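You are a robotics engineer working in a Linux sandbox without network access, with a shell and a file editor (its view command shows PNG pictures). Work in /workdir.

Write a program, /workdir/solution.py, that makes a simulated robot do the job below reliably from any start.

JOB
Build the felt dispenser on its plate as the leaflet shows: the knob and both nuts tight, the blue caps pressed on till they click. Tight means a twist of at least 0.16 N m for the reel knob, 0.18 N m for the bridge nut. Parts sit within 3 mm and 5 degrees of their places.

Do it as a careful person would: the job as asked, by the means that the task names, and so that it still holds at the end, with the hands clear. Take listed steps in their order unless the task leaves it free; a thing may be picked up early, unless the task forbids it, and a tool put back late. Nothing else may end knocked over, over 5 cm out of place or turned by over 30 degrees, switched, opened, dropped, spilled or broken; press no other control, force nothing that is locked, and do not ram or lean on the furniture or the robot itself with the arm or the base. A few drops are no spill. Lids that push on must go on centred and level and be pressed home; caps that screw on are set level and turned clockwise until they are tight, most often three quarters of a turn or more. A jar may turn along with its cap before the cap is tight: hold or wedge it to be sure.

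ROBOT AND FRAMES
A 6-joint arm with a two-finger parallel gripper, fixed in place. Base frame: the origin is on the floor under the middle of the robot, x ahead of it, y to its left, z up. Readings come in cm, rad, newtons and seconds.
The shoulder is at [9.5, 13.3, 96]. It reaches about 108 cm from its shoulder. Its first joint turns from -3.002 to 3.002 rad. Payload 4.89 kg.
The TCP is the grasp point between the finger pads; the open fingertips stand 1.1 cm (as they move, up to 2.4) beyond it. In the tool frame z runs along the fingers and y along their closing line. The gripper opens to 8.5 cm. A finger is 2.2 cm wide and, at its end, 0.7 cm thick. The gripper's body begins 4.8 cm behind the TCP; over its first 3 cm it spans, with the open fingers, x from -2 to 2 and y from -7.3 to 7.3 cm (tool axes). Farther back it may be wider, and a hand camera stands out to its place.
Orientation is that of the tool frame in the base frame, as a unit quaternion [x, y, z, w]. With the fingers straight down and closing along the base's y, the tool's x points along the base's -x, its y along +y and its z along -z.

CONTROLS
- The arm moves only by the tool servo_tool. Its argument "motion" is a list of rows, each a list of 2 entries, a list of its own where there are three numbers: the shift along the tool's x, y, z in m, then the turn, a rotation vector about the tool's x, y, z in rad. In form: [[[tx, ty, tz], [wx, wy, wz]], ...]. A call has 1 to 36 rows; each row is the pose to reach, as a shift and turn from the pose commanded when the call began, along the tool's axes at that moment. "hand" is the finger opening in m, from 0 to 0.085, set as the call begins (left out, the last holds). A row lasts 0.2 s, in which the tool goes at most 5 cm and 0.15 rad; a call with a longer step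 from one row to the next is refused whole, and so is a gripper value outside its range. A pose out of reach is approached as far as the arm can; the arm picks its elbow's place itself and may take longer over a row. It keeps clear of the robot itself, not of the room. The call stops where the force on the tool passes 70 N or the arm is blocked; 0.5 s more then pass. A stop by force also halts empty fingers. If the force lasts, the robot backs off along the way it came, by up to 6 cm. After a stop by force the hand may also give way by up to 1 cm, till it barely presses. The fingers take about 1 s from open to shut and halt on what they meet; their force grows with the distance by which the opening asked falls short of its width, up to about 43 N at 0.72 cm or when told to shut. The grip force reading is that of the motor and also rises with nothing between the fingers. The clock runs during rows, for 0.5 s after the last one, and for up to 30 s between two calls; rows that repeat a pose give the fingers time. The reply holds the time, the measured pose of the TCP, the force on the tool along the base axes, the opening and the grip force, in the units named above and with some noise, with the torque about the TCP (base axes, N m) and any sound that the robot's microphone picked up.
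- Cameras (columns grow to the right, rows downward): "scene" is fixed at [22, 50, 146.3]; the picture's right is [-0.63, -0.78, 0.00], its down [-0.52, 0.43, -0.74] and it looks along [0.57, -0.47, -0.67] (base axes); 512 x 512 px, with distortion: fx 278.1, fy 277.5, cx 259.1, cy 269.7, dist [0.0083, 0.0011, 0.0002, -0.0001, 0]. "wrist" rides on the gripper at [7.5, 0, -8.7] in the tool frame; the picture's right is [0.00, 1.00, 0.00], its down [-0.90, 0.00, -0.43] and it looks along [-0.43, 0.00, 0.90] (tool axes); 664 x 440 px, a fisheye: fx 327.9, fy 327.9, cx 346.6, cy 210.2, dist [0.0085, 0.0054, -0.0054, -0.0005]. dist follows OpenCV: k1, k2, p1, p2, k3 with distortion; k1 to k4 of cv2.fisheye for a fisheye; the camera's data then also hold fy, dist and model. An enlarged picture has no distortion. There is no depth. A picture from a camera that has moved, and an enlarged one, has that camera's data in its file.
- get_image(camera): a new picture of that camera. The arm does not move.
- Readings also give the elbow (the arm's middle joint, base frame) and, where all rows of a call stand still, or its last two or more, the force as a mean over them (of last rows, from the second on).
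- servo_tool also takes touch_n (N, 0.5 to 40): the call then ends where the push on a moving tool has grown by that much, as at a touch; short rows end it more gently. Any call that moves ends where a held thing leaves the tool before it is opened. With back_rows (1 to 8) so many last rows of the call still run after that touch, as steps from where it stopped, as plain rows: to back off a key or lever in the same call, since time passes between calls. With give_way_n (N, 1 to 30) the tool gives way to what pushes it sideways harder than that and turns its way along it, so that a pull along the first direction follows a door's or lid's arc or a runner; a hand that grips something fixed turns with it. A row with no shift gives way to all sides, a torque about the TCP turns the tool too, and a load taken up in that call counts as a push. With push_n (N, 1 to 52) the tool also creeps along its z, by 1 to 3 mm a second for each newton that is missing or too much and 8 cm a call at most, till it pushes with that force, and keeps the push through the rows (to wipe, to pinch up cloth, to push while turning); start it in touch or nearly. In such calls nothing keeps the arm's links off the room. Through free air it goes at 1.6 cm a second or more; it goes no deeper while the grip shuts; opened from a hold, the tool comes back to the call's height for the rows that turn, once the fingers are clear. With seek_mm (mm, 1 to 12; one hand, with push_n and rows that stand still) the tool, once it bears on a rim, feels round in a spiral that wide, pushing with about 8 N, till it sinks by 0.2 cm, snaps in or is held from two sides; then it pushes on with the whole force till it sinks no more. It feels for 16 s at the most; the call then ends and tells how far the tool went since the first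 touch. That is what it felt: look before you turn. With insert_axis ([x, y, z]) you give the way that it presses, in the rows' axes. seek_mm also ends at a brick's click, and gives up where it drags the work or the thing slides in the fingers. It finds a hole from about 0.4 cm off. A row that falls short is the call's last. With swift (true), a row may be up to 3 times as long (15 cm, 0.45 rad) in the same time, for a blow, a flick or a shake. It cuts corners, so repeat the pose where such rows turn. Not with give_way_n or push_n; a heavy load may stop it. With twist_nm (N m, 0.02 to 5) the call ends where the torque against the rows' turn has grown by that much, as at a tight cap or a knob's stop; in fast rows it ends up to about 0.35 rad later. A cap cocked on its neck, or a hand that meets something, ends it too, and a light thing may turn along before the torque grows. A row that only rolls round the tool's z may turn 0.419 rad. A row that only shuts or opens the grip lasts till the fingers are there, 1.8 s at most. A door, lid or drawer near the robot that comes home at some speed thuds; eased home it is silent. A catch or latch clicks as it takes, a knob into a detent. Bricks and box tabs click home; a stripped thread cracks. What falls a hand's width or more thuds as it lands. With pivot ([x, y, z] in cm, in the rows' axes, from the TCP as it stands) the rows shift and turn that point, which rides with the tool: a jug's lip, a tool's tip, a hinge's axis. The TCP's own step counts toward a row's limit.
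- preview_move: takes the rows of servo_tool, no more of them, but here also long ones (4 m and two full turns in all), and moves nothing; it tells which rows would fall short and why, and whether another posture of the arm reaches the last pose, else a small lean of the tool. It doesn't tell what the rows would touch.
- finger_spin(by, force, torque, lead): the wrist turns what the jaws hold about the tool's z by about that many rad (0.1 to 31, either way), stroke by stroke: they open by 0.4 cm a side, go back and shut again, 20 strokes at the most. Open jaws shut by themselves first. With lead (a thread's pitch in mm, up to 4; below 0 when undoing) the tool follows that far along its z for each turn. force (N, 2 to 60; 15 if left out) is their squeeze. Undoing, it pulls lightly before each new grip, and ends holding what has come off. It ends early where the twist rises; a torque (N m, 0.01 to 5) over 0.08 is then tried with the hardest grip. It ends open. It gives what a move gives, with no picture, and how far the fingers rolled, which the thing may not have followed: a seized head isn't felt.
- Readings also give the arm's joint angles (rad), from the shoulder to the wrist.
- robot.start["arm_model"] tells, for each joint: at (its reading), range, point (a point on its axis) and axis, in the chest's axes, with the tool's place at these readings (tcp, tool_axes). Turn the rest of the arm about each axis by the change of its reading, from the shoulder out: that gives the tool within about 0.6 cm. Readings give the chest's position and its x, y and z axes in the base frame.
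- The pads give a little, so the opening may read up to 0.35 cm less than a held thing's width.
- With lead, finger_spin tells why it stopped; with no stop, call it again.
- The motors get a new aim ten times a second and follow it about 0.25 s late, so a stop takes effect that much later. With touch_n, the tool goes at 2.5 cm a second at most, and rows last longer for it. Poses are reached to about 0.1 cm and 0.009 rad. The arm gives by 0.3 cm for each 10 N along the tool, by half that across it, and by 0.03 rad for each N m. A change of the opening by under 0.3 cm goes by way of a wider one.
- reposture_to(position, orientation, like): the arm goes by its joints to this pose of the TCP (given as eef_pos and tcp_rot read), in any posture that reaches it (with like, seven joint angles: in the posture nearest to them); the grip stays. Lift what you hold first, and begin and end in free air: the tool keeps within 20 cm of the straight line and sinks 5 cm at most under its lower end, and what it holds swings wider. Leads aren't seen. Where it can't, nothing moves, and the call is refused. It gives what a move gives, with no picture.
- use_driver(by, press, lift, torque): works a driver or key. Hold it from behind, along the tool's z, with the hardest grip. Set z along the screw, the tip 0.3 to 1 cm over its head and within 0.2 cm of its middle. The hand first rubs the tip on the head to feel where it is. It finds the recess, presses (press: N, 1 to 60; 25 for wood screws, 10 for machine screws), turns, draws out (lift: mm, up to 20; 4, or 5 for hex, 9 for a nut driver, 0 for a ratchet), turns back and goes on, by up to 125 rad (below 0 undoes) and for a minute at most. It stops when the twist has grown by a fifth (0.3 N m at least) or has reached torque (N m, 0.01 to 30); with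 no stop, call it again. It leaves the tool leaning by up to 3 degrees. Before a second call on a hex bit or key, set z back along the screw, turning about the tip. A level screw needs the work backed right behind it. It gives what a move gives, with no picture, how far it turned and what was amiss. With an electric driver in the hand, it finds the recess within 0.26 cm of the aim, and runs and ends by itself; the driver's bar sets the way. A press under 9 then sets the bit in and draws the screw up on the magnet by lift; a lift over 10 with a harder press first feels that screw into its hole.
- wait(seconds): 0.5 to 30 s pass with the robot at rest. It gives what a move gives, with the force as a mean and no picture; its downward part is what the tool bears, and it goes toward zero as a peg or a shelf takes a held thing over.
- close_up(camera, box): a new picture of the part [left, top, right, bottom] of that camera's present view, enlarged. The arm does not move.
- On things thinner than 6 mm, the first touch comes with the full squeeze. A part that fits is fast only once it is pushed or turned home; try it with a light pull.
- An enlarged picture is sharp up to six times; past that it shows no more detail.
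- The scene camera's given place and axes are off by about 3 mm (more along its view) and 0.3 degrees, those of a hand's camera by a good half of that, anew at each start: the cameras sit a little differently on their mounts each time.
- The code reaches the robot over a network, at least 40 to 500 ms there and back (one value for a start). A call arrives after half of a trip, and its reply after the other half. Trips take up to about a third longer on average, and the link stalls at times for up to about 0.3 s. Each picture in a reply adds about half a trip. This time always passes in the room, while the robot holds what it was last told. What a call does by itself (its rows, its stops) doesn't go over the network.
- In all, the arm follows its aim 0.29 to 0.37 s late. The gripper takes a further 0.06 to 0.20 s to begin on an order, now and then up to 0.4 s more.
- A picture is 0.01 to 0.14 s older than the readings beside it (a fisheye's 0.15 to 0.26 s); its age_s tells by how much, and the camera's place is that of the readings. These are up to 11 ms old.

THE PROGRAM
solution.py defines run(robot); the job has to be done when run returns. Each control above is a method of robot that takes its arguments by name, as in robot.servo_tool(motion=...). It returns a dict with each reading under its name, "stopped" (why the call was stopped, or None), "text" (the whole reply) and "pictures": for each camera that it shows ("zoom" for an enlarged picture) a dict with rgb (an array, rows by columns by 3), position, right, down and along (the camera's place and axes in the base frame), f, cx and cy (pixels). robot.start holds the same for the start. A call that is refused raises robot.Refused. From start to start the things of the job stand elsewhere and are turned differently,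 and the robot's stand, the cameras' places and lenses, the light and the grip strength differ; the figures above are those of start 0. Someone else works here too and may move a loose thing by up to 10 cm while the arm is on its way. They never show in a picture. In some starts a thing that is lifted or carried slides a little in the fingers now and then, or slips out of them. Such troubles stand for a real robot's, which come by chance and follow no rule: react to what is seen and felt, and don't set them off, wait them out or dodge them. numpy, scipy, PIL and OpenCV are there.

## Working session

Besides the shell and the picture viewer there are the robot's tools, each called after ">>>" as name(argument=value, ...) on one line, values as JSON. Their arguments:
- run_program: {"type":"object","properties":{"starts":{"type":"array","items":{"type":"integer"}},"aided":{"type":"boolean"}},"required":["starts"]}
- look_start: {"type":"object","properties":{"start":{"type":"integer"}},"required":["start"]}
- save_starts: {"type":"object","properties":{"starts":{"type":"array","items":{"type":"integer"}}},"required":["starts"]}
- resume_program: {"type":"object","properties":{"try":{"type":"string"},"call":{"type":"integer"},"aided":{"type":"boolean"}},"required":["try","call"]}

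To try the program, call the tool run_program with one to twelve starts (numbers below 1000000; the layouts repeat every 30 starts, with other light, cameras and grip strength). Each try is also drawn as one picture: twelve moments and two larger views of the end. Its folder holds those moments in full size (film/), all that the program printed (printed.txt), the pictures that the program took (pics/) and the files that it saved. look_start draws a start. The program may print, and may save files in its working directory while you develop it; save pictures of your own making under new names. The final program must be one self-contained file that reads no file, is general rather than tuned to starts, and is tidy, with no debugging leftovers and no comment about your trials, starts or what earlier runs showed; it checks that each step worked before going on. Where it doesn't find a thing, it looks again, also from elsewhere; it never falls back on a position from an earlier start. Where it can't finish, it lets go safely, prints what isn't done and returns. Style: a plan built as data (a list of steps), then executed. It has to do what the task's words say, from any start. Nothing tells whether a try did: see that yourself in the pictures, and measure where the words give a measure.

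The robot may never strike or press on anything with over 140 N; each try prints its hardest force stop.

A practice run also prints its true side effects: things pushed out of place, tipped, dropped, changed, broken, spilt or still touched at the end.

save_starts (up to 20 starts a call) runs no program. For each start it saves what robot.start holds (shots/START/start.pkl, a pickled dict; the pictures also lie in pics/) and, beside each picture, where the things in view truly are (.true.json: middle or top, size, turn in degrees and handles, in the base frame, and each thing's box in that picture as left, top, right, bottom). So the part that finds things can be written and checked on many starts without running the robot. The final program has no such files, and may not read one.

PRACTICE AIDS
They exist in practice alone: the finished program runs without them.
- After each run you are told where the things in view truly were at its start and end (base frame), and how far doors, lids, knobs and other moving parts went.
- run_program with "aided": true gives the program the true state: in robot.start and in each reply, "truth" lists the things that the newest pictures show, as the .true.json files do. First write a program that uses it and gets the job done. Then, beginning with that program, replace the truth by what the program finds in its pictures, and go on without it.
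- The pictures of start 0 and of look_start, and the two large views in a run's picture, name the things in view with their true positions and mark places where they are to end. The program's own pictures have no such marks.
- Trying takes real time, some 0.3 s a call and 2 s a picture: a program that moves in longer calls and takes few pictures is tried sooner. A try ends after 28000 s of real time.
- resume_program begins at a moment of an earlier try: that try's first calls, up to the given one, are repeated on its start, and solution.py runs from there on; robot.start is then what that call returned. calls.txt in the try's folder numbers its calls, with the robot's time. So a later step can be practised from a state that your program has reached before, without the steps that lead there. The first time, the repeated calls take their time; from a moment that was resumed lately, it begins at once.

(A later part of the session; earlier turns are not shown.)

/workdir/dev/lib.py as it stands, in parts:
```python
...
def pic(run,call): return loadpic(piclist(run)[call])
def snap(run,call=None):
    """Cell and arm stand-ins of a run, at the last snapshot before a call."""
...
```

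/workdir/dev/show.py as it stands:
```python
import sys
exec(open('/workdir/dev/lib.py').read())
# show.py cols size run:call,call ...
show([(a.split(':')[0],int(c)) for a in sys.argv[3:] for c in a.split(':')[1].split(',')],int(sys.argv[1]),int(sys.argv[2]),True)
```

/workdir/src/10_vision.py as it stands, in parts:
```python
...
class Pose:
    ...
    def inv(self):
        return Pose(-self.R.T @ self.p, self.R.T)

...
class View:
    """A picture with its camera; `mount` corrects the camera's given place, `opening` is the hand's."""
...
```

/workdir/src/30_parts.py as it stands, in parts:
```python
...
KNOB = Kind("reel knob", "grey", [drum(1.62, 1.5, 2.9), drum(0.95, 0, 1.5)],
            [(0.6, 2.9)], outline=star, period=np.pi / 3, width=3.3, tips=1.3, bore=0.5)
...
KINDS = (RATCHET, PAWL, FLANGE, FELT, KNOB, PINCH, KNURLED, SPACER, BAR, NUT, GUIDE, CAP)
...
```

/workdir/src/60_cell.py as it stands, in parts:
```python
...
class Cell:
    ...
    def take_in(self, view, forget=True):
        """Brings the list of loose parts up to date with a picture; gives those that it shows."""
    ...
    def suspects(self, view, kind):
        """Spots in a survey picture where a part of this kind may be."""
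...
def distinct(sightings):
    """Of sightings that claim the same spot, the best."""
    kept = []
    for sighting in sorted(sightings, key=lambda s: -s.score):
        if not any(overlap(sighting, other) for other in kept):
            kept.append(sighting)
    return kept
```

>>> run_program(starts=[28,2,4,9,12,17,19,27], aided=true)

```text
start 28: the program ran to its end; ended at 2456 s after 1103 calls; force stops 0; side effects: none; picture: runs/020_start28/film.png
truly, at the start (base frame, cm): ratchet wheel middle [52.5, 32.3, 75.0], turned -96.0 degrees; pawl middle [69.8, 38.5, 75.4], turned -101.0 degrees; reel flange middle [62.1, 28.6, 75.3], turned -94.0 degrees; reel flange middle [77.6, 53.2, 75.3], turned -161.0 degrees; felt reel middle [61.2, 51.3, 75.1], turned -56.0 degrees; guide roller middle [51.8, -36.7, 75.5], turned 140.0 degrees; spacer middle [86.5, -22.6, 76.5], turned -157.0 degrees; guide roller middle [61.2, -27.3, 75.5], turned 64.0 degrees; spacer middle [49.7, -0.7, 76.5], turned 67.0 degrees; knurled roller middle [72.3, -16.4, 75.5], turned 37.0 degrees; pinch roller middle [80.9, -34.3, 75.5], turned -99.0 degrees; bridge bar middle [62.3, -46.4, 74.6], turned 64.0 degrees; reel knob middle [80.6, 3.3, 75.5], turned 42.0 degrees; bridge nut middle [60.2, -20.6, 75.0], turned -69.0 degrees; axle cap middle [71.3, -24.8, 74.8], turned -170.0 degrees; bridge nut middle [54.7, -28.3, 75.0], turned 152.0 degrees
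truly, at the end (base frame, cm): pawl middle [59.9, 9.7, 78.4], turned 72.0 degrees; reel flange middle [64.0, 13.5, 80.3], turned -114.0 degrees; reel flange middle [64.0, 13.5, 82.8], turned 170.0 degrees; guide roller middle [69.0, 5.5, 80.4], turned 88.0 degrees; spacer middle [70.3, -0.5, 79.5], turned -143.0 degrees; guide roller middle [62.0, -6.7, 80.4], turned 76.0 degrees; spacer middle [57.8, -0.5, 79.5], turned -143.0 degrees; knurled roller middle [65.6, -0.5, 80.4], turned -30.0 degrees; pinch roller middle [62.3, -0.5, 80.4], turned -44.0 degrees; bridge bar middle [64.0, -0.5, 82.6], turned 90.0 degrees; reel knob middle [80.6, 3.3, 75.5], turned 42.0 degrees; axle cap middle [73.1, -1.5, 74.8], turned -8.0 degrees; bridge nut middle [60.4, -20.4, 75.0], turned -69.0 degrees; axle cap middle [73.0, -19.9, 74.9], turned -106.0 degrees; bridge nut middle [69.4, -34.3, 75.3], turned 64.0 degrees; leaflet middle [95.1, 11.5, 87.3], turned -88.0 degrees

start 2: the program ran to its end; ended at 1685 s after 899 calls; force stops 0; side effects: none; picture: runs/020_start2/film.png
truly, at the start (base frame, cm): ratchet wheel middle [42.1, 33.5, 75.0], turned -93.0 degrees; pawl middle [63.6, 33.2, 75.4], turned 177.0 degrees; reel flange middle [54.1, 27.7, 75.3], turned -95.0 degrees; reel flange middle [57.8, 42.4, 75.3], turned 90.0 degrees; felt reel middle [75.3, 41.5, 75.1], turned -16.0 degrees; guide roller middle [40.8, 1.7, 75.5], turned -63.0 degrees; spacer middle [52.5, -30.3, 76.5], turned -103.0 degrees; guide roller middle [66.8, -30.6, 75.5], turned -135.0 degrees; spacer middle [51.4, -36.9, 76.5], turned 78.0 degrees; knurled roller middle [54.6, -18.4, 75.5], turned 80.0 degrees; pinch roller middle [70.8, -20.8, 75.5],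 turned -143.0 degrees; bridge bar middle [67.5, -8.2, 74.6], turned -39.0 degrees; reel knob middle [65.7, 25.8, 75.5], turned 109.0 degrees; axle cap middle [43.8, -35.1, 74.8], turned 122.0 degrees; bridge nut middle [48.6, -25.8, 75.0], turned -162.0 degrees; axle cap middle [48.2, -18.4, 74.8], turned -27.0 degrees
truly, at the end (base frame, cm): ratchet wheel middle [54.0, 13.5, 78.0], turned -98.0 degrees; pawl middle [49.8, 9.7, 78.4], turned 73.0 degrees; reel flange middle [54.0, 13.5, 80.3], turned -126.0 degrees; reel flange middle [54.0, 13.5, 82.8], turned 50.0 degrees; felt reel middle [54.1, 13.4, 80.4], turned -46.0 degrees; guide roller middle [52.0, -6.8, 80.4], turned -63.0 degrees; spacer middle [47.8, -0.4, 79.5], turned -78.0 degrees; guide roller middle [59.0, 5.5, 80.4], turned -156.0 degrees; spacer middle [60.2, -0.5, 79.5], turned 127.0 degrees; knurled roller middle [55.7, -0.5, 80.4], turned 63.0 degrees; pinch roller middle [52.3, -0.5, 80.4], turned -122.0 degrees; bridge bar middle [54.1, -0.4, 82.6], turned 90.0 degrees; reel knob middle [65.2, 27.5, 75.6], turned -67.0 degrees; axle cap middle [59.0, 5.5, 82.8], turned 158.0 degrees; bridge nut middle [61.4, -24.4, 75.0], turned 121.0 degrees; axle cap middle [51.5, 6.9, 77.8], turned -129.0 degrees

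start 4: the program ran to its end; ended at 1785 s after 944 calls; force stops 0; side effects: none; picture: runs/020_start4/film.png
truly, at the start (base frame, cm): ratchet wheel middle [76.0, 38.0, 75.0], turned 112.0 degrees; pawl middle [49.4, 34.3, 75.4], turned 60.0 degrees; reel flange middle [67.7, 26.1, 75.3], turned 2.0 degrees; reel flange middle [63.2, 42.0, 75.3], turned -94.0 degrees; felt reel middle [49.9, 24.6, 75.1], turned 140.0 degrees; guide roller middle [76.1, -7.9, 75.5], turned 110.0 degrees; spacer middle [63.9, -24.5, 76.5], turned -65.0 degrees; guide roller middle [53.7, -14.0, 75.5], turned 95.0 degrees; spacer middle [60.5, -15.5, 76.5], turned -161.0 degrees; knurled roller middle [66.5, -18.2, 75.5], turned 44.0 degrees; pinch roller middle [48.2, -16.5, 75.5], turned -58.0 degrees; bridge bar middle [80.5, -15.7, 74.6], turned 90.0 degrees; reel knob middle [69.3, 2.8, 75.5], turned 152.0 degrees; axle cap middle [77.8, -33.2, 74.8], turned -49.0 degrees; bridge nut middle [63.0, -31.1, 75.0], turned -128.0 degrees; axle cap middle [68.3, -32.2, 74.8], turned -9.0 degrees
truly, at the end (base frame, cm): ratchet wheel middle [59.0, 13.5, 78.0], turned 87.0 degrees; pawl middle [54.8, 9.7, 78.4], turned 73.0 degrees; reel flange middle [59.0, 13.5, 80.3], turned -24.0 degrees; reel flange middle [59.0, 13.5, 82.8], turned -133.0 degrees; felt reel middle [59.0, 13.5, 80.4], turned 71.0 degrees; guide roller middle [57.0, -6.8, 80.4], turned 117.0 degrees; spacer middle [65.2, -0.4, 79.5], turned 37.0 degrees; guide roller middle [61.7, 2.7, 78.5], turned -37.0 degrees; spacer middle [52.7, -0.5, 79.5], turned 110.0 degrees; knurled roller middle [60.6, -0.5, 80.4], turned 58.0 degrees; pinch roller middle [57.4, -0.4, 80.4],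 turned -38.0 degrees; bridge bar middle [58.9, -0.5, 82.6], turned -90.0 degrees; reel knob middle [76.1, 27.3, 75.6], turned -70.0 degrees; axle cap middle [57.0, -6.8, 82.8], turned -26.0 degrees; bridge nut middle [68.3, -22.5, 75.3], turned -108.0 degrees; axle cap middle [68.3, -32.2, 74.8], turned -9.0 degrees

start 9: the program ran to its end; ended at 1782 s after 881 calls; force stops 0; side effects: none; picture: runs/020_start9/film.png
truly, at the start (base frame, cm): ratchet wheel middle [57.6, -30.8, 75.0], turned 51.0 degrees; pawl middle [83.0, -20.6, 75.4], turned 141.0 degrees; reel flange middle [68.2, -35.8, 75.3], turned -109.0 degrees; reel flange middle [89.2, -30.0, 75.3], turned 49.0 degrees; felt reel middle [93.1, -47.0, 75.1], turned 55.0 degrees; guide roller middle [29.0, -82.7, 75.5], turned 33.0 degrees; spacer middle [20.7, -71.8, 76.5], turned -151.0 degrees; guide roller middle [61.8, -63.5, 75.5], turned 140.0 degrees; spacer middle [31.5, -60.1, 76.5], turned -25.0 degrees; knurled roller middle [39.5, -45.5, 75.5], turned -131.0 degrees; pinch roller middle [38.1, -77.3, 75.5], turned 165.0 degrees; bridge bar middle [43.8, -83.0, 74.6], turned -44.0 degrees; reel knob middle [64.9, -55.6, 75.5], turned 99.0 degrees; axle cap middle [31.1, -72.9, 74.8], turned -43.0 degrees; bridge nut middle [27.6, -57.3, 75.0], turned 25.0 degrees; axle cap middle [36.4, -65.1, 74.8], turned -135.0 degrees
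truly, at the end (base frame, cm): ratchet wheel middle [58.4, -46.3, 78.0], turned 28.0 degrees; pawl middle [69.2, -36.6, 75.0], turned -122.0 degrees; reel flange middle [68.0, -36.0, 75.3], turned -109.0 degrees; reel flange middle [58.3, -46.3, 80.3], turned 26.0 degrees; felt reel middle [58.4, -46.4, 80.4], turned 59.0 degrees; guide roller middle [42.6, -59.3, 80.4], turned 6.0 degrees; spacer middle [52.8, -60.7, 79.5], turned -122.0 degrees; guide roller middle [56.2, -55.5, 80.4], turned 173.0 degrees; spacer middle [44.0, -51.9, 79.5], turned -12.0 degrees; knurled roller middle [48.9, -52.6, 78.5], turned -7.0 degrees; pinch roller middle [38.2, -77.1, 75.5], turned -165.0 degrees; bridge bar middle [48.3, -56.2, 82.6], turned 45.0 degrees; reel knob middle [71.6, -25.5, 75.5], turned 159.0 degrees; axle cap middle [42.6, -59.3, 82.8], turned -56.0 degrees; bridge nut middle [24.1, -71.4, 75.0], turned 64.0 degrees; axle cap middle [56.2, -55.5, 82.8], turned -101.0 degrees

start 12: the program ran to its end; ended at 1142 s after 574 calls; force stops 0; side effects: none; picture: runs/020_start12/film.png
truly, at the start (base frame, cm): ratchet wheel middle [42.3, 32.2, 75.0], turned -128.0 degrees; pawl middle [52.3, 45.9, 75.4], turned 67.0 degrees; reel flange middle [43.5, 20.0, 75.3], turned 28.0 degrees; reel flange middle [66.3, 37.3, 75.3], turned 10.0 degrees; felt reel middle [61.4, 23.9, 75.1], turned -30.0 degrees; guide roller middle [49.4, -25.6, 75.5], turned -32.0 degrees; spacer middle [42.2, -6.8, 76.5], turned 142.0 degrees; guide roller middle [41.5, -21.5, 75.5], turned -42.0 degrees; spacer middle [46.7, -17.3, 76.5], turned -79.0 degrees; knurled roller middle [60.6, -31.1, 75.5], turned 119.0 degrees; pinch roller middle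 [58.2, -42.0, 75.5], turned 171.0 degrees; bridge bar middle [64.7, -20.4, 74.6], turned -85.0 degrees; reel knob middle [79.9, 27.4, 75.5], turned 176.0 degrees; axle cap middle [41.5, -32.1, 74.8], turned -30.0 degrees; bridge nut middle [67.6, 3.9, 75.0], turned -144.0 degrees; axle cap middle [42.4, -28.2, 74.8], turned -168.0 degrees
truly, at the end (base frame, cm): ratchet wheel middle [54.0, 8.5, 78.0], turned -167.0 degrees; pawl middle [49.8, 4.7, 78.4], turned 73.0 degrees; reel flange middle [54.0, 8.5, 80.3], turned 8.0 degrees; reel flange middle [54.0, 8.5, 82.8], turned -15.0 degrees; felt reel middle [54.0, 8.5, 80.4], turned -50.0 degrees; guide roller middle [56.8, -1.2, 78.5], turned -86.0 degrees; spacer middle [47.8, -5.5, 79.5], turned 156.0 degrees; guide roller middle [52.0, -11.8, 80.4], turned -16.0 degrees; spacer middle [60.2, -5.5, 79.5], turned -24.0 degrees; knurled roller middle [55.7, -5.5, 80.4], turned 144.0 degrees; pinch roller middle [52.4, -5.5, 80.4], turned 121.0 degrees; bridge bar middle [54.0, -5.5, 82.6], turned -90.0 degrees; reel knob middle [71.6, 35.9, 75.5], turned -93.0 degrees; axle cap middle [55.1, -6.0, 84.0], turned 18.0 degrees; bridge nut middle [68.8, -2.3, 75.0], turned -134.0 degrees; axle cap middle [52.0, -11.8, 82.8], turned -119.0 degrees

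start 17: the program ran to its end; ended at 2857 s after 1316 calls; force stops 0; side effects: none; picture: runs/020_start17/film.png
truly, at the start (base frame, cm): ratchet wheel middle [85.4, 39.6, 75.0], turned 171.0 degrees; pawl middle [62.4, 53.7, 75.4], turned 132.0 degrees; reel flange middle [67.1, 36.3, 75.3], turned -23.0 degrees; reel flange middle [53.9, 35.3, 75.3], turned 93.0 degrees; felt reel middle [77.6, 55.2, 75.1], turned 69.0 degrees; guide roller middle [49.2, 15.8, 75.5], turned -100.0 degrees; spacer middle [80.2, 19.3, 76.5], turned -54.0 degrees; guide roller middle [52.7, -32.5, 75.5], turned -153.0 degrees; spacer middle [75.6, 8.6, 76.5], turned 94.0 degrees; knurled roller middle [70.7, -26.9, 75.5], turned 32.0 degrees; pinch roller middle [58.3, -27.4, 75.5], turned -159.0 degrees; bridge bar middle [58.4, -14.3, 74.6], turned -42.0 degrees; reel knob middle [57.0, 44.0, 75.5], turned -137.0 degrees; axle cap middle [82.1, -18.4, 74.8], turned -24.0 degrees; bridge nut middle [77.8, -29.8, 75.0], turned -153.0 degrees; axle cap middle [55.4, -38.4, 74.8], turned 152.0 degrees
truly, at the end (base frame, cm): ratchet wheel middle [64.0, 18.5, 78.0], turned 146.0 degrees; pawl middle [59.8, 14.7, 78.4], turned 72.0 degrees; reel flange middle [64.0, 18.5, 82.8], turned -59.0 degrees; reel flange middle [64.0, 18.5, 80.3], turned 33.0 degrees; felt reel middle [64.0, 18.5, 80.4], turned -47.0 degrees; guide roller middle [62.0, -1.8, 80.4], turned 55.0 degrees; spacer middle [80.2, 19.3, 76.5], turned -54.0 degrees; guide roller middle [69.0, 10.6, 80.4], turned -113.0 degrees; spacer middle [57.8, 4.5, 79.5], turned 164.0 degrees; knurled roller middle [65.7, 4.5, 80.4], turned 53.0 degrees; pinch roller middle [62.4, 4.5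, 80.4], turned -123.0 degrees; bridge bar middle [61.6, -7.2, 75.2], turned -97.0 degrees; reel knob middle [56.7, 44.2, 75.7], turned 38.0 degrees; axle cap middle [69.0, 10.5, 82.8], turned -30.0 degrees; bridge nut middle [68.5, -16.3, 75.0], turned -140.0 degrees; axle cap middle [62.0, -1.8, 82.8], turned -126.0 degrees

start 19: the program ran to its end; ended at 2070 s after 926 calls; force stops 0; side effects: ff pinch on the floor; picture: runs/020_start19/film.png
truly, at the start (base frame, cm): ratchet wheel middle [68.1, 46.4, 75.0], turned -122.0 degrees; pawl middle [55.8, 37.7, 75.4], turned -47.0 degrees; reel flange middle [65.3, 27.2, 75.3], turned -132.0 degrees; reel flange middle [47.4, 27.0, 75.3], turned -153.0 degrees; felt reel middle [70.6, -2.0, 75.1], turned -9.0 degrees; guide roller middle [41.7, 4.1, 75.5], turned -138.0 degrees; spacer middle [39.8, -34.2, 76.5], turned 44.0 degrees; guide roller middle [63.9, -24.0, 75.5], turned 49.0 degrees; spacer middle [41.1, -16.2, 76.5], turned -28.0 degrees; knurled roller middle [39.4, 14.8, 75.5], turned 95.0 degrees; pinch roller middle [42.9, -3.1, 75.5], turned 42.0 degrees; bridge bar middle [67.0, -14.3, 74.6], turned 115.0 degrees; reel knob middle [55.0, 51.7, 75.5], turned -108.0 degrees; axle cap middle [51.7, -37.8, 74.8], turned -22.0 degrees; bridge nut middle [48.5, -43.0, 75.0], turned -80.0 degrees; axle cap middle [47.6, -18.8, 74.8], turned 47.0 degrees
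truly, at the end (base frame, cm): ratchet wheel middle [54.0, 13.5, 78.0], turned -177.0 degrees; pawl middle [49.8, 9.7, 78.4], turned 72.0 degrees; reel flange middle [54.0, 13.5, 80.3], turned 173.0 degrees; reel flange middle [54.0, 13.5, 82.8], turned -180.0 degrees; guide roller middle [59.0, 5.5, 80.4], turned 172.0 degrees; spacer middle [60.2, -0.5, 79.5], turned -99.0 degrees; guide roller middle [52.0, -6.8, 80.4], turned -103.0 degrees; spacer middle [47.8, -0.5, 79.5], turned -9.0 degrees; knurled roller middle [55.7, -0.5, 80.4], turned 79.0 degrees; bridge bar middle [54.0, -0.4, 82.6], turned 90.0 degrees; reel knob middle [49.9, 56.5, 75.5], turned 168.0 degrees; axle cap middle [62.8, -17.3, 74.9], turned 75.0 degrees; bridge nut middle [54.9, -17.9, 75.0], turned -100.0 degrees; axle cap middle [47.6, -18.8, 74.8], turned 47.0 degrees; bridge nut middle [40.5, -22.8, 75.0], turned 4.0 degrees; leaflet middle [88.2, 2.0, 87.3], turned -94.0 degrees

start 27: the program ran to its end; ended at 1756 s after 880 calls; force stops 0; side effects: none; picture: runs/020_start27/film.png
truly, at the start (base frame, cm): ratchet wheel middle [49.9, 42.9, 75.0], turned -144.0 degrees; pawl middle [44.8, 31.1, 75.4], turned 75.0 degrees; reel flange middle [53.7, 31.1, 75.3], turned -84.0 degrees; reel flange middle [61.6, 43.5, 75.3], turned 109.0 degrees; felt reel middle [70.6, 12.5, 75.1], turned -57.0 degrees; guide roller middle [46.2, 14.8, 75.5], turned -156.0 degrees; spacer middle [72.9, 0.5, 76.5], turned 12.0 degrees; guide roller middle [60.1, -13.4, 75.5], turned 116.0 degrees; spacer middle [74.5, 5.0, 76.5], turned -11.0 degrees; knurled roller middle [73.3, -18.2, 75.5], turned 14.0 degrees; pinch roller middle [43.8, -7.2, 75.5], turned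 162.0 degrees; bridge bar middle [53.5, -27.8, 74.6], turned 112.0 degrees; reel knob middle [80.8, 29.1, 75.5], turned -31.0 degrees; axle cap middle [43.1, -25.8, 74.8], turned 53.0 degrees; bridge nut middle [73.6, -10.7, 75.0], turned -175.0 degrees; axle cap middle [64.0, -18.3, 74.8], turned -144.0 degrees
truly, at the end (base frame, cm): ratchet wheel middle [59.0, 18.5, 78.0], turned 175.0 degrees; pawl middle [54.9, 14.8, 78.4], turned 72.0 degrees; reel flange middle [59.0, 18.6, 80.3], turned -114.0 degrees; reel flange middle [59.0, 18.5, 82.8], turned 74.0 degrees; felt reel middle [59.0, 18.6, 80.4], turned -67.0 degrees; guide roller middle [57.0, -1.7, 80.4], turned -144.0 degrees; spacer middle [65.2, 4.5, 79.5], turned 101.0 degrees; guide roller middle [64.0, 10.6, 80.4], turned -176.0 degrees; spacer middle [52.8, 4.5, 79.5], turned -144.0 degrees; knurled roller middle [60.7, 4.5, 80.4], turned 34.0 degrees; pinch roller middle [57.4, 4.6, 80.4], turned 170.0 degrees; bridge bar middle [58.9, 4.5, 82.6], turned 90.0 degrees; reel knob middle [80.8, 29.1, 75.5], turned -31.0 degrees; axle cap middle [64.0, 10.5, 82.8], turned 1.0 degrees; bridge nut middle [71.8, -24.2, 75.3], turned -109.0 degrees; axle cap middle [57.0, -1.8, 82.8], turned -122.0 degrees
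```

```bash
cd /workdir; cat > dev/r3.py <<'E'
import sys,glob,re
tot={}
for d in sorted(glob.glob(f'/workdir/runs/{sys.argv[1]}_*')):
    print('==',d.split('/')[-1]); cur=None
    for l in open(d+'/dbg.txt'):
        m=re.match(r'\[(\d+) (\d+)s\] +(\S+)(.*)',l.rstrip())
        if not m:
            if 'Error' in l: print(l)
            continue
        c,t,k,rest=m.groups()
        if k=='DROP': cur=[c+rest,'']
        elif cur and k in('examined','grip','missed','aside','LOST','lost'): cur[1]+=k[0]
        elif k=='RESULT':
            ok='OK' in rest; tot[ok]=tot.get(ok,0)+1
            if cur and ok and cur[1] in('Leg','Lega','L','Leeg','Leega','Leegag','Leegaga'): pass
            else: print('  ',cur and cur[0],'|',cur and re.sub(r'e{5,}',lambda m:'e*%d '%len(m[0]),cur[1]),'|',c,rest)
            cur=None
print(tot)
E
python3 dev/r3.py 020
```

```text
== 020_start12
   120 reel knob [-40.1  15.4  -1.5] tilt 66 | Leeeegaga | 164  reel knob OK (not installed)
   177 pinch roller [23.7  0.3 -1.5] tilt 90 | Leegaegaegaegaegag | 273  OK
   416 guide roller [1.2 2.9 1.5] tilt 90 | Leeg | 432  guide roller the guide roller could not be picked up
== 020_start17
   58 pawl [-39.6   1.5  -2.2] tilt 90 | Leegaegmegaegag | 136  OK
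   246 reel knob [-33.   -8.4  -1.5] tilt 180 | Le*25 gaegaegaegaegaegaegaegaegaegaegaega | 559  reel knob the reel knob could not be picked up
   599 spacer [ 1.8 11.2 -2. ] tilt 90 | Leegaegaegaegaegaegaegaegaegaegaegaega | 771  spacer the spacer could not be picked up
   810 spacer [22.5 17.8 -2. ] tilt 90 | Leegaegag | 864  OK
   877 bridge bar [17.1 -2.4 -1.7] tilt 90 | Leeeleee | 1007  bridge bar no bridge bar was found
   1021 bridge nut unlisted | Le*14 gagga | 1125  bridge nut OK (not installed)
== 020_start19
   43 ratchet wheel [-28.2   2.9  -1.5] tilt 9 | LeegLeeg | 95  OK
   277 pinch roller [ 77.1  47.2 -75.4] tilt 90 |  | 277  pinch roller floor
   332 spacer [44.2  3.7 -2. ] tilt 90 | Le*5 gaegaegLeegaegaegag | 479  OK
   644 guide roller [47.9 12.  -1.4] tilt 90 | Le*5 gag | 712  OK
   725 axle cap [16.9  3.7 -2. ] tilt 90 | LeegLeegaegaegaegaegaegaegaegaegaegaegaega | 920  axle cap the axle cap could not be picked up
   None | None | 925  axle cap the axle cap could not be picked up
== 020_start2
   85 pawl [-18.8   4.4  -2.1] tilt 90 | Leegaegmegaegag | 166  OK
   226 reel knob [-20.4   5.9  -1.5] tilt 180 | Le*5 gaegaegaegaegaegaegaegaegaegaegaega | 433  reel knob the reel knob could not be picked up
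   653 bridge nut [24.8 -3.3 -1.9] tilt 180 | Leegaegaga | 704  bridge nut OK (not installed)
   772 axle cap [4.3 2.8 7.1] tilt 0 | Le*5 g | 864  OK
   882 axle cap [-2.  -2.5  0.9] tilt 0 | Leeg | 898  axle cap the axle cap could not be picked up
== 020_start27
   60 pawl [-18.6 -11.5  -2.3] tilt 90 | Leegaegaegaegaegmegaegag | 182  OK
   357 spacer [ 6.1 12.8 -2.1] tilt 90 | LeegLeegaegag | 434  OK
   518 bridge nut [18.8 12.9 -2. ] tilt 0 | LegaLeegaegaegaegaegaegaegaegaegaegaegaega | 714  bridge nut the bridge nut could not be picked up
   809 axle cap [20.9 -7.6 -2.1] tilt 90 | Leegaegag | 862  OK
== 020_start28
   306 spacer [  4.4 -13.4  -2. ] tilt 90 | LeegaegaegaegaegagLeegaegaLeegaegaegaegaegaLeegag | 551  OK
   654 bridge nut [29.6  2.2 -1.9] tilt 180 | Leegaegaegaegaegaegaegaegaegaegaegaega | 828  bridge nut the bridge nut could not be picked up
   922 axle cap [25.2  8.9 -2. ] tilt 90 | Leegaegaegaegaegaegaegaegaegaegaegaega | 1097  axle cap the axle cap could not be picked up
   None | None | 1102  axle cap the axle cap could not be picked up
== 020_start4
   57 pawl [-18.3  -4.9  -1.6] tilt 0 | Legag | 95  OK
   178 reel knob [-10.6  19.3  -1.6] tilt 180 | Leegaegaegaegaegaegaegaegaegaegaegaega | 349  reel knob the reel knob could not be picked up
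   390 spacer [19.2  5.  -2.1] tilt 90 | Leegaegaegaegag | 470  OK
   484 spacer [32.8  9.1 -2.1] tilt 90 | Leeeegaegaegaegaegaegag | 598  OK
   650 bridge nut [26.1  5.5 -2. ] tilt 180 | Leegaegaegaegaegaegaegaegaegaegaegaega | 822  bridge nut the bridge nut could not be picked up
   836 guide roller [2.4 2.8 1.5] tilt 90 | Leeg | 852  guide roller the guide roller could not be picked up
== 020_start9
   85 pawl [-23.    0.9  -1.9] tilt 90 | Ll | 191  pawl no pawl was found
   None | None | 265  reel flange the reel flange could not be picked up
   278 reel knob [-4.6 22.9 -1.5] tilt 180 | Le*5 gaegaga | 357  reel knob OK (not installed)
   370 pinch roller [34.4  3.2 -1.4] tilt 90 | Leegaegaegaegaegaegaegaegaegaegelegaega | 543  pinch roller the pinch roller could not be picked up
   557 knurled roller [ 2.7 -2.2  1.6] tilt 90 | Leeg | 573  knurled roller the knurled roller could not be picked up
{True: 69, False: 20}
```

```bash
cd /workdir && show(){ awk -v a=$2 -v b=$3 '{n=substr($1,2)+0} n>=a&&n<=b' runs/020_start$1/dbg.txt | cut -c1-170; }; show 19 725 800; echo; show 2 226 310; echo; show 9 370 430
```

```text
[725 1619s] DROP axle cap [16.9  3.7 -2. ] tilt 90
[725 1619s]  LOST at [ 0.2  5.2 13.5] 0.0 
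[727 1621s]  check [0.06 0.13 1.22] 0.0 0.21
[729 1625s]  check [0.11 0.06 1.1 ] 0.0 0.21
[731 1631s]  check [0.11 0.06 1.1 ] 0.0 0.21
[737 1645s]  examined axle cap [17.   3.7 -2.1] 0.81 -> [16.9  3.6 -2.1] tilt 1.59 0.76
[741 1657s]  examined axle cap [16.9  3.6 -2.1] 2.0 -> [16.9  3.6 -2.1] tilt 1.59 0.77
[741 1657s] grip axle cap [16.9  3.6] 0.1 [1.8  1.48 0.   0.   0.   1.2  0.  ] TILT 1.6
[743 1661s]  near [0.02 0.03] 0.37
[745 1667s]  closed 1.82 27.8 [0.28 0.07 1.73] [-0.1  0.   0.3]
[746 1668s]  LOST at [17.1  2.9  7.4] 0.03 
[747 1669s]       ~ {} stopped in row 1: the held thing left the tool; the commanded pose is now the measured one
[749 1673s]  check [-0.03  0.14  1.22] 0.0 0.2
[751 1677s]  check [0.11 0.04 1.14] 0.0 0.22
[753 1683s]  check [0.11 0.04 1.14] 0.0 0.22
[759 1697s]  examined axle cap [19.4  3.6 -2.2] 0.96 -> [19.3  3.5 -2.1] tilt 3.12 0.65
[763 1709s]  examined axle cap [19.3  3.5 -2.1] 2.0 -> [19.3  3.5 -2.1] tilt 3.13 0.69
[763 1709s] grip axle cap [19.3  3.5] 0.59 [ 1.8   5.85 -0.97  0.    0.    1.2   1.  ] TILT 3.1
[765 1716s]  near [ 0.05 -0.05] 0.46
[767 1721s]  closed 1.77 28.1 [-0.28 -0.02  2.61] [0.  0.5 0.6]
[768 1723s]  aside [22.3  8.8 -3. ] 0.59 tilt 1.57
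[770 1730s]  laid [-0.02  0.07  0.07]
[776 1742s]  examined axle cap [22.3  8.8 -2.1] 2.0 -> [22.3  8.8 -2.1] tilt 1.52 0.73
[776 1742s] grip axle cap [22.3  8.8] 0.15 [ 1.8  -0.28  0.    0.    0.    1.2   0.  ] TILT 1.5
[778 1747s]  near [-0.07  0.01] 0.51
[781 1754s]  closed 1.74 27.4 [0.23 0.06 1.73] [ 0.  -0.7  0.7]
[782 1756s]  aside [22.3  8.8 -3. ] -0.04 tilt 1.57
[784 1760s]  laid [ 0.01 -0.11  0.05]
[790 1772s]  examined axle cap [22.3  8.8 -2.1] 2.0 -> [22.4  8.8 -2. ] tilt 1.51 0.74
[790 1772s] grip axle cap [22.4  8.8] 0.15 [ 1.8  -0.28  0.    0.    0.    1.2   0.  ] TILT 1.5
[792 1777s]  near [-0.07  0.04] 0.5
[795 1784s]  closed 1.75 27.8 [0.25 0.02 1.74] [ 0.2  0.  -1.1]
[796 1786s]  aside [22.3  8.8 -3. ] -0.06 tilt 1.57
[798 1790s]  laid [ 0.08 -0.05  0.07]

[226 424s] DROP reel knob [-20.4   5.9  -1.5] tilt 180
[226 424s]  LOST at [-12.5   3.   15.6] 0.03 
[228 425s]  check [-0.01 -0.05 -0.09] 30.1 0.25
[230 429s]  check [-0.01 -0.05 -0.09] 30.1 0.25
[232 434s]  check [-0.01 -0.05 -0.09] 30.1 0.25
[238 446s]  examined reel knob [-13.2   0.4  -1.4] 0.4 -> [-14.2  -1.4   2.3] tilt 1.48 0.36
[242 454s]  examined reel knob [-12.9  -2.4   1.6] 0.37 -> [-13.    0.4   0.4] tilt 1.83 0.37
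[246 463s]  examined reel knob [-4.  -5.3 -1.4] 0.36 -> [-3.1 -6.9 -1.2] tilt 1.73 0.35
[266 506s]  examined reel knob [-20.4   5.7  -1.6] 0.78 -> [-20.4   5.8  -1.5] tilt 3.13 0.66
[270 517s]  examined reel knob [-20.4   5.8  -1.5] 2.0 -> [-20.4   5.9  -1.5] tilt 3.11 0.66
[270 517s] grip reel knob [-20.4   5.9] 0.6 [ 3.3   0.44 -0.97  0.    0.    1.2   1.  ] TILT 3.1
[272 523s]  near [0.09 0.  ] 0.51
[275 528s]  closed 3.46 35.8 [-0.07  0.01  1.53] [-0.7  0.2 -0.6]
[276 530s]  aside [-22.6  11.2  -3. ] 0.58 tilt 1.57
[278 537s]  laid [0.08 0.03 0.26]
[284 548s]  examined reel knob [-22.6  11.2  -1.4] 2.0 -> [-23.1  11.1  -1.4] tilt 1.55 0.63
[284 548s] grip reel knob [-23.1  11.1] 0.15 [3.3  0.41 0.   0.   0.   1.2  0.  ] TILT 1.6
[286 552s]  near [ 0.06 -0.03] 0.48
[289 558s]  closed 3.48 36.1 [ 0.67 -0.02  1.44] [-0.3 -0.2  0.2]
[290 559s]  aside [-22.6  11.2  -3. ] -0.02 tilt 1.57
[292 563s]  laid [0.02 0.01 0.01]
[298 574s]  examined reel knob [-22.6  11.2  -1.4] 2.0 -> [-22.6  11.2  -1.4] tilt 1.55 0.66
[298 574s] grip reel knob [-22.6  11.2] 0.15 [3.3  0.43 0.   0.   0.   1.2  0.  ] TILT 1.6
[300 578s]  near [ 0.02 -0.03] 0.51
[303 584s]  closed 3.42 36.0 [ 0.65 -0.04  1.47] [0.1 0.3 0.5]
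[304 585s]  aside [-22.6  11.2  -3. ] -0.03 tilt 1.57
[306 590s]  laid [-0.06 -0.    0.  ]

[370 743s] DROP pinch roller [34.4  3.2 -1.4] tilt 90
[370 743s]  LOST at [19.7  4.8  8.9] 0.01 
[372 746s]  check [0.   0.04 0.39] 0.0 0.28
[374 750s]  check [0.   0.04 0.39] 0.0 0.28
[376 755s]  check [0.   0.04 0.39] 0.0 0.28
[382 768s]  examined pinch roller [34.3  3.1 -1.5] 0.79 -> [34.3  3.2 -1.5] tilt 1.55 0.73
[386 779s]  examined pinch roller [34.3  3.2 -1.5] 2.0 -> [34.3  3.2 -1.5] tilt 1.55 0.72
[386 779s] grip pinch roller [34.3  3.2] 0.1 [ 3.   -2.75  0.6   0.    0.    1.2   1.  ] TILT 1.6
[388 786s]  near [-0.07 -0.05] 0.62
[391 793s]  closed 3.01 22.8 [-0.06 -0.03  1.61] [0.3 0.  0.3]
[392 794s]  aside [27.6  7.6 -3. ] 0.58 tilt 1.57
[394 802s]  laid [0.05 0.01 0.02]
[400 812s]  examined pinch roller [27.6  7.6 -1.5] 2.0 -> [27.6  7.5 -1.5] tilt 1.56 0.84
[400 812s] grip pinch roller [27.6  7.5] 0.6 [ 3.   -1.11  0.6   0.    0.    1.2   1.  ] TILT 1.6
[402 817s]  near [0. 0.] 0.61
[404 823s]  closed 2.95 23.1 [-0.04  0.08  1.62] [0.6 0.4 0.4]
[405 824s]  aside [27.6  7.6 -3. ] 0.58 tilt 1.57
[407 829s]  laid [ 0.1  -0.02  0.03]
[413 839s]  examined pinch roller [27.6  7.6 -1.5] 2.0 -> [27.6  7.7 -1.5] tilt 1.55 0.86
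[413 839s] grip pinch roller [27.6  7.7] 0.6 [ 3.   -1.11  0.6   0.    0.    1.2   1.  ] TILT 1.6
[415 845s]  near [-0.01 -0.02] 0.43
[417 850s]  closed 2.9 23.4 [-0.11 -0.05  1.64] [-1.4 -0.4  0.3]
[418 851s]  aside [27.6  7.6 -3. ] 0.58 tilt 1.57
[420 856s]  laid [-0.13  0.07  0.06]
[426 867s]  examined pinch roller [27.6  7.6 -1.5] 2.0 -> [27.7  7.4 -1.5] tilt 1.55 0.85
[426 867s] grip pinch roller [27.7  7.4] 0.6 [ 3.   -1.11  0.6   0.    0.    1.2   1.  ] TILT 1.5
[428 872s]  near [0.01 0.02] 0.54
[430 877s]  closed 2.9 23.3 [-0.01  0.05  1.59] [ 0.5 -0.3  0.3]
```

```bash
cd /workdir && for s in 19 27 28; do grep -B5 "LOST" runs/020_start$s/dbg.txt | awk '/DROP/{skip=1} {a[n++]=$0} /LOST/{ if(!skip) {for(i=0;i<n;i++) if(a[i]~/grip|closed|LOST|~|aside|laid/) print substr(a[i],1,190); print ""}; n=0; skip=0}'; done; grep -B3 -A1 missed runs/020_start{2,17,27}/dbg.txt | cut -c6-170 | grep -v "examined\|--"
```

```text
[59 124s] grip ratchet wheel [-28.2   2.8] 0.6 [2.6  0.52 0.   0.   0.   1.2  0.  ] TILT 0.2
[64 136s]  closed 2.62 27.6 [0.04 0.04 2.4 ] [-0.8 -0.3  0.5]
[65 138s]  LOST at [-26.6   3.1   8.2] 0.01 

[398 890s]  laid [0.08 0.05 0.02]
[404 901s] grip spacer [42.8  5.4] 0.6 [ 1.8  -0.57  0.6   0.    0.    1.2   1.  ] TILT 1.6
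[409 914s]  closed 1.79 28.3 [1.14 0.04 1.58] [-0.3 -0.4 -0.5]
[410 916s]  LOST at [41.5  1.2  7.5] 0.95 

[741 1657s] grip axle cap [16.9  3.6] 0.1 [1.8  1.48 0.   0.   0.   1.2  0.  ] TILT 1.6
[745 1667s]  closed 1.82 27.8 [0.28 0.07 1.73] [-0.1  0.   0.3]
[746 1668s]  LOST at [17.1  2.9  7.4] 0.03 

[373 736s] grip spacer [ 6.1 12.7] -0.66 [ 1.8   1.22  0.48 -0.5   0.    1.2   0.  ] TILT 1.5
[378 746s]  closed 1.8 29.8 [-1.35  0.04  2.93] [0.4 0.2 0.1]
[379 748s]  LOST at [12. 11.  8.] 0.12 

[532 1066s] grip bridge nut [18.8 12.8] 0.6 [2.6 6.2 0.  0.  0.  1.2 0. ] 
[537 1076s]  closed 2.59 29.7 [ 0.01 -0.07  1.91] [0.2 0.5 0.4]
[537 1076s]  aside [26.1 14.4 -3. ] 0.01 tilt 0.00
[538 1079s]       ~ {} stopped in row 10: the held thing left the tool; the commanded pose is now the measured one
[538 1079s]  LOST at [27.2 13.9  4.4] 0.0 stopped in row 10: the held thing left the tool; the commanded pose is now the measured one

[385 863s]  laid [ 0.06 -0.05 -0.03]
[389 869s] grip spacer [-24.6   3.1] 0.6 [1.8  0.44 0.   0.   0.   1.2  0.  ] 
[393 878s]  closed 1.77 37.4 [-0.01 -0.06  2.73] [-1.   0.5  0.4]
[394 881s]       ~ {} stopped in row 12: the held thing left the tool; the commanded pose is now the measured one
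[394 881s]  LOST at [-15.2   0.6  16.1] 0.0 stopped in row 12: the held thing left the tool; the commanded pose is now the measured one

[423 954s] grip spacer [-22.4  -2.8] 0.55 [ 1.8  -1.16  0.6   0.    0.    1.2   1.  ] TILT 1.6
[427 967s]  closed 1.74 38.1 [1.11 0.01 1.5 ] [ 0.  -0.1  0.5]
[428 968s]  aside [-26.4  -3.   -3. ] 0.58 tilt 1.57
[429 971s]       ~ {} stopped in row 11: the held thing left the tool; the commanded pose is now the measured one
[429 971s]  LOST at [-26.5  -2.4   8.8] 0.02 stopped in row 11: the held thing left the tool; the commanded pose is now the measured one

[501 1142s] grip spacer [-26.5  -1.1] 0.6 [ 1.8   0.47 -0.97  0.    0.    1.2   1.  ] TILT 1.6
[506 1155s]  closed 1.77 37.9 [-1.11  0.02  1.11] [ 0.  -0.4 -0.1]
[507 1156s]  aside [-26.5  -1.   -3. ] -0.97 tilt 1.57
[508 1159s]  LOST at [-27.1   0.    3.8] 0.01 

020_start2/dbg.txt-[115 218s] grip pawl [-48.4  14.2] 0.15 [1.8  0.67 0.   0.   0.   1.2  0.  ] TILT 1.6
020_start2/dbg.txt-[117 222s]  near [ 0.02 -0.02] 0.72
020_start2/dbg.txt:[118 225s]  missed [-0.09 -0.03  0.78]

020_start17/dbg.txt-[88 173s] grip pawl [-44.   -0.8] 0.15 [1.8  0.71 0.   0.   0.   1.2  0.  ] TILT 1.6
020_start17/dbg.txt-[90 177s]  near [ 0.01 -0.01] 0.73
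020_start17/dbg.txt:[91 181s]  missed [0.04 0.03 0.79]

020_start27/dbg.txt-[136 270s] grip pawl [-30.   16.5] 0.15 [1.8  0.48 0.   0.   0.   1.2  0.  ] TILT 1.6
020_start27/dbg.txt-[138 274s]  near [-0.02 -0.01] 0.72
020_start27/dbg.txt:[139 278s]  missed [ 0.04 -0.12  0.82]
```

```bash
cd /workdir && show(){ awk -v a=$2 -v b=$3 '{n=substr($1,2)+0} n>=a&&n<=b' runs/020_start$1/dbg.txt | grep -v check | cut -c1-120; }; show 17 246 400 | awk 'NR<8||/3\.[01]/' | head -12;  show 17 1021 1110 | awk 'NR<5||NR>12' | head; show 19 332 378; show 19 644 690; python3 dev/show.py 3 520 020_start17:254 020_start2:234 020_start17:1029
```

```text
[246 499s] DROP reel knob [-33.   -8.4  -1.5] tilt 180
[246 499s]  LOST at [-20.2  -3.7   9.3] 0.02 
[258 524s]  examined reel knob [-12.4   2.6  -1.4] 0.35 -> [-14.1   0.4   2.2] tilt 1.48 0.33
[262 534s]  examined reel knob [-3.9 -6.9 -1.4] 0.35 -> [-4.6 -5.   0.7] tilt 1.26 0.24
[266 544s]  examined reel knob [-13.4   0.    1.6] 0.33 -> [-13.4   3.5   5.5] tilt 1.64 0.23
[286 589s]  examined reel knob [12.9 -2.3  1.6] 0.44 -> [10.5 -2.6  0.6] tilt 0.83 0.28
[290 598s]  examined reel knob [-65.9  24.6  -1.4] 0.4 -> [-66.3  21.2  -2.6] tilt 2.17 0.41
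[398 896s]  examined reel knob [-32.6  -8.5  -1.5] 0.5 -> [-32.9  -8.5  -1.5] tilt 3.13 0.64
[1021 2211s] DROP bridge nut unlisted
[1021 2211s]  LOST at [ 6.1  6.8 14.8] 0.0 
[1033 2237s]  examined bridge nut [-6.3  3.8  1.3] 0.57 -> [-3.9  2.8  2.5] tilt 1.17 0.23
[1037 2250s]  examined bridge nut [12.6  6.1  1. ] 0.5 -> [12.7  6.3  0.3] tilt 0.02 0.55
[1089 2386s]  examined bridge nut [14.   2.9  1.3] 0.49 -> [12.8  6.4  0.1] tilt 0.82 0.35
[1093 2398s]  examined bridge nut [-3.1  8.  -1.7] 0.49 -> [-5.7  7.7 -1.2] tilt 1.30 0.31
[1097 2412s]  examined bridge nut [ 1.2  8.1 -1.7] 0.46 -> [2.1 5.9 4.7] tilt 1.29 0.31
[1101 2426s]  examined bridge nut [12.7  6.3  0.3] 2.0 -> [12.7  6.3  0.2] tilt 0.02 0.55
[1101 2426s] grip bridge nut [12.7  6.3] -0.07 [2.6  5.67 0.   0.   0.4  1.2  0.  ] 
[1103 2433s]  near [0.03 0.01] 0.46
[332 718s] DROP spacer [44.2  3.7 -2. ] tilt 90
[332 718s]  LOST at [ 5.8  6.  16.8] 0.0 
[344 744s]  examined spacer [ 5.9 -1.7  2.5] 0.44 -> [ 4.1 -2.  -0.2] tilt 0.85 0.26
[348 759s]  examined spacer [2.3 7.  0.9] 0.41 -> [-1.2  6.2 -1.1] tilt 0.73 0.29
[352 774s]  examined spacer [-1.6  7.   0.9] 0.39 -> [-0.7  6.5 -0.5] tilt 0.69 0.24
[372 823s]  examined spacer [44.3  3.7 -2.1] 0.7 -> [44.2  3.5 -2.1] tilt 1.57 0.8
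[376 835s]  examined spacer [44.2  3.5 -2.1] 2.0 -> [44.2  3.6 -2.1] tilt 1.57 0.8
[376 835s] grip spacer [44.2  3.6] 0.58 [ 1.8   0.02 -0.97  0.    0.    1.2   1.  ] TILT 1.6
[378 841s]  near [ 0.02 -0.02] 0.61
[644 1431s] DROP guide roller [47.9 12.  -1.4] tilt 90
[644 1431s]  LOST at [12.1 -2.4 13.5] 0.0 
[656 1459s]  examined guide roller [-0.7 -6.8 -1.4] 0.42 -> [-2.4 -6.8 -1.3] tilt 1.45 0.2
[660 1469s]  examined guide roller [12.6 -4.7  1.6] 0.41 -> [12.8 -5.9 -0.2] tilt 1.55 0.16
[664 1481s]  examined guide roller [ 9.3 -6.7 -1.4] 0.4 -> [ 5.1 -7.4  1.9] tilt 1.34 0.25
[684 1527s]  examined guide roller [47.9 11.9 -1.4] 0.79 -> [47.8 11.9 -1.4] tilt 1.57 0.66
[688 1539s]  examined guide roller [47.8 11.9 -1.4] 2.0 -> [47.9 11.9 -1.4] tilt 1.56 0.67
[688 1539s] grip guide roller [47.9 11.9] 0.57 [3.   0.56 0.6  0.   0.   1.2  1.  ] TILT 1.6
[690 1543s]  near [-0.03  0.03] 0.72
```

View /workdir/pics/a.png

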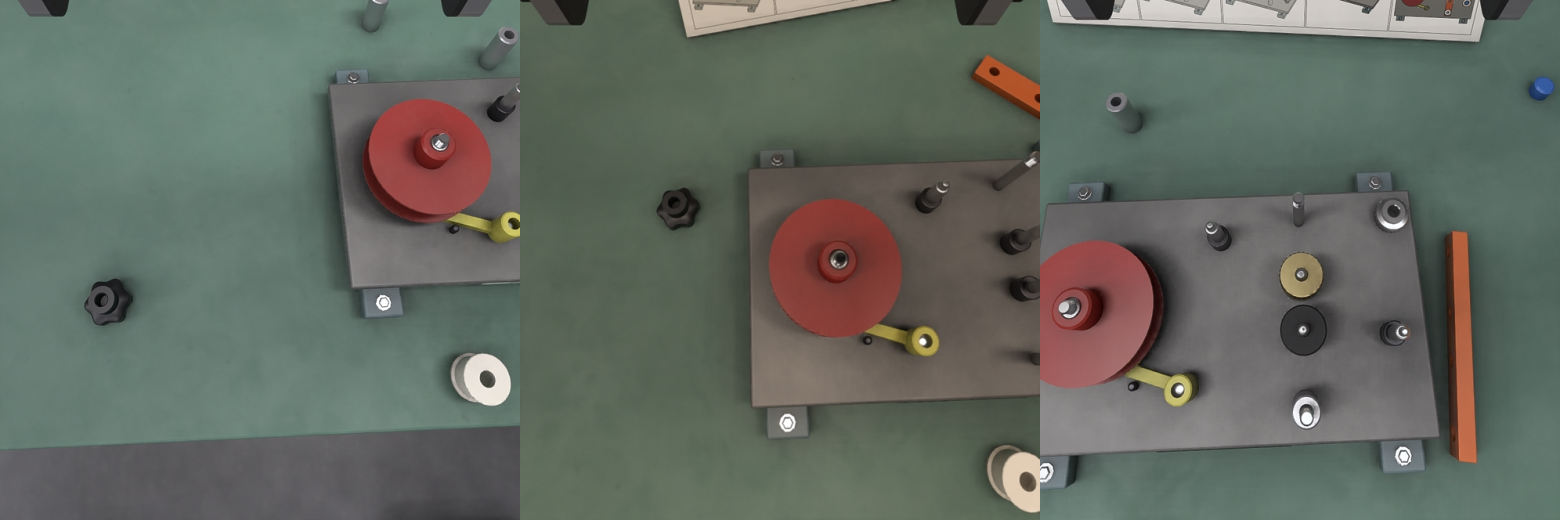

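```bash
cd /workdir && cat > dev/h2.py <<'E'
exec(open('/workdir/dev/lib.py').read())
Cell.wanted=lambda self: KINDS
for run,call in (('020_start17',254),('020_start2',234)):
    b=snap(run,call); cell=b.cell; cell.loose=[l for l in cell.loose if l.kind is not KNOB]
    v=View(pic(run,call),b.arm.mount)
    print([(s.kind.name,cell.plate.inv()(s.middle).round(1),round(s.score,2)) for s in cell.take_in(v)])
    print([(cell.plate.inv()(s.middle).round(1),round(s.pose.tilt,1),round(s.score,2)) for s in distinct(cell.suspects(v,KNOB))[:3]])
E
python3 dev/h2.py
```

```text
[('spacer', array([ 1.4, 11.6, -0.5]), 0.96), ('guide roller', array([ -5.8, -14.7,  -1.5]), 0.83), ('spacer', array([-32.3,  -8.7,  -0.5]), 0.68)]
[(array([-12.4,   2.6,  -1.4]), 1.6, 0.35), (array([-3.9, -6.9, -1.4]), 1.6, 0.35), (array([-13.4,   0. ,   1.6]), 1.6, 0.33)]
[('guide roller', array([  3.3, -13.2,  -1.5]), 0.8), ('spacer', array([-20. ,   5.3,  -0.5]), 0.77)]
[(array([-13.2,   0.4,  -1.4]), 1.6, 0.4), (array([-12.9,  -2.4,   1.6]), 1.6, 0.37), (array([-4. , -5.3, -1.4]), 1.6, 0.36)]
```

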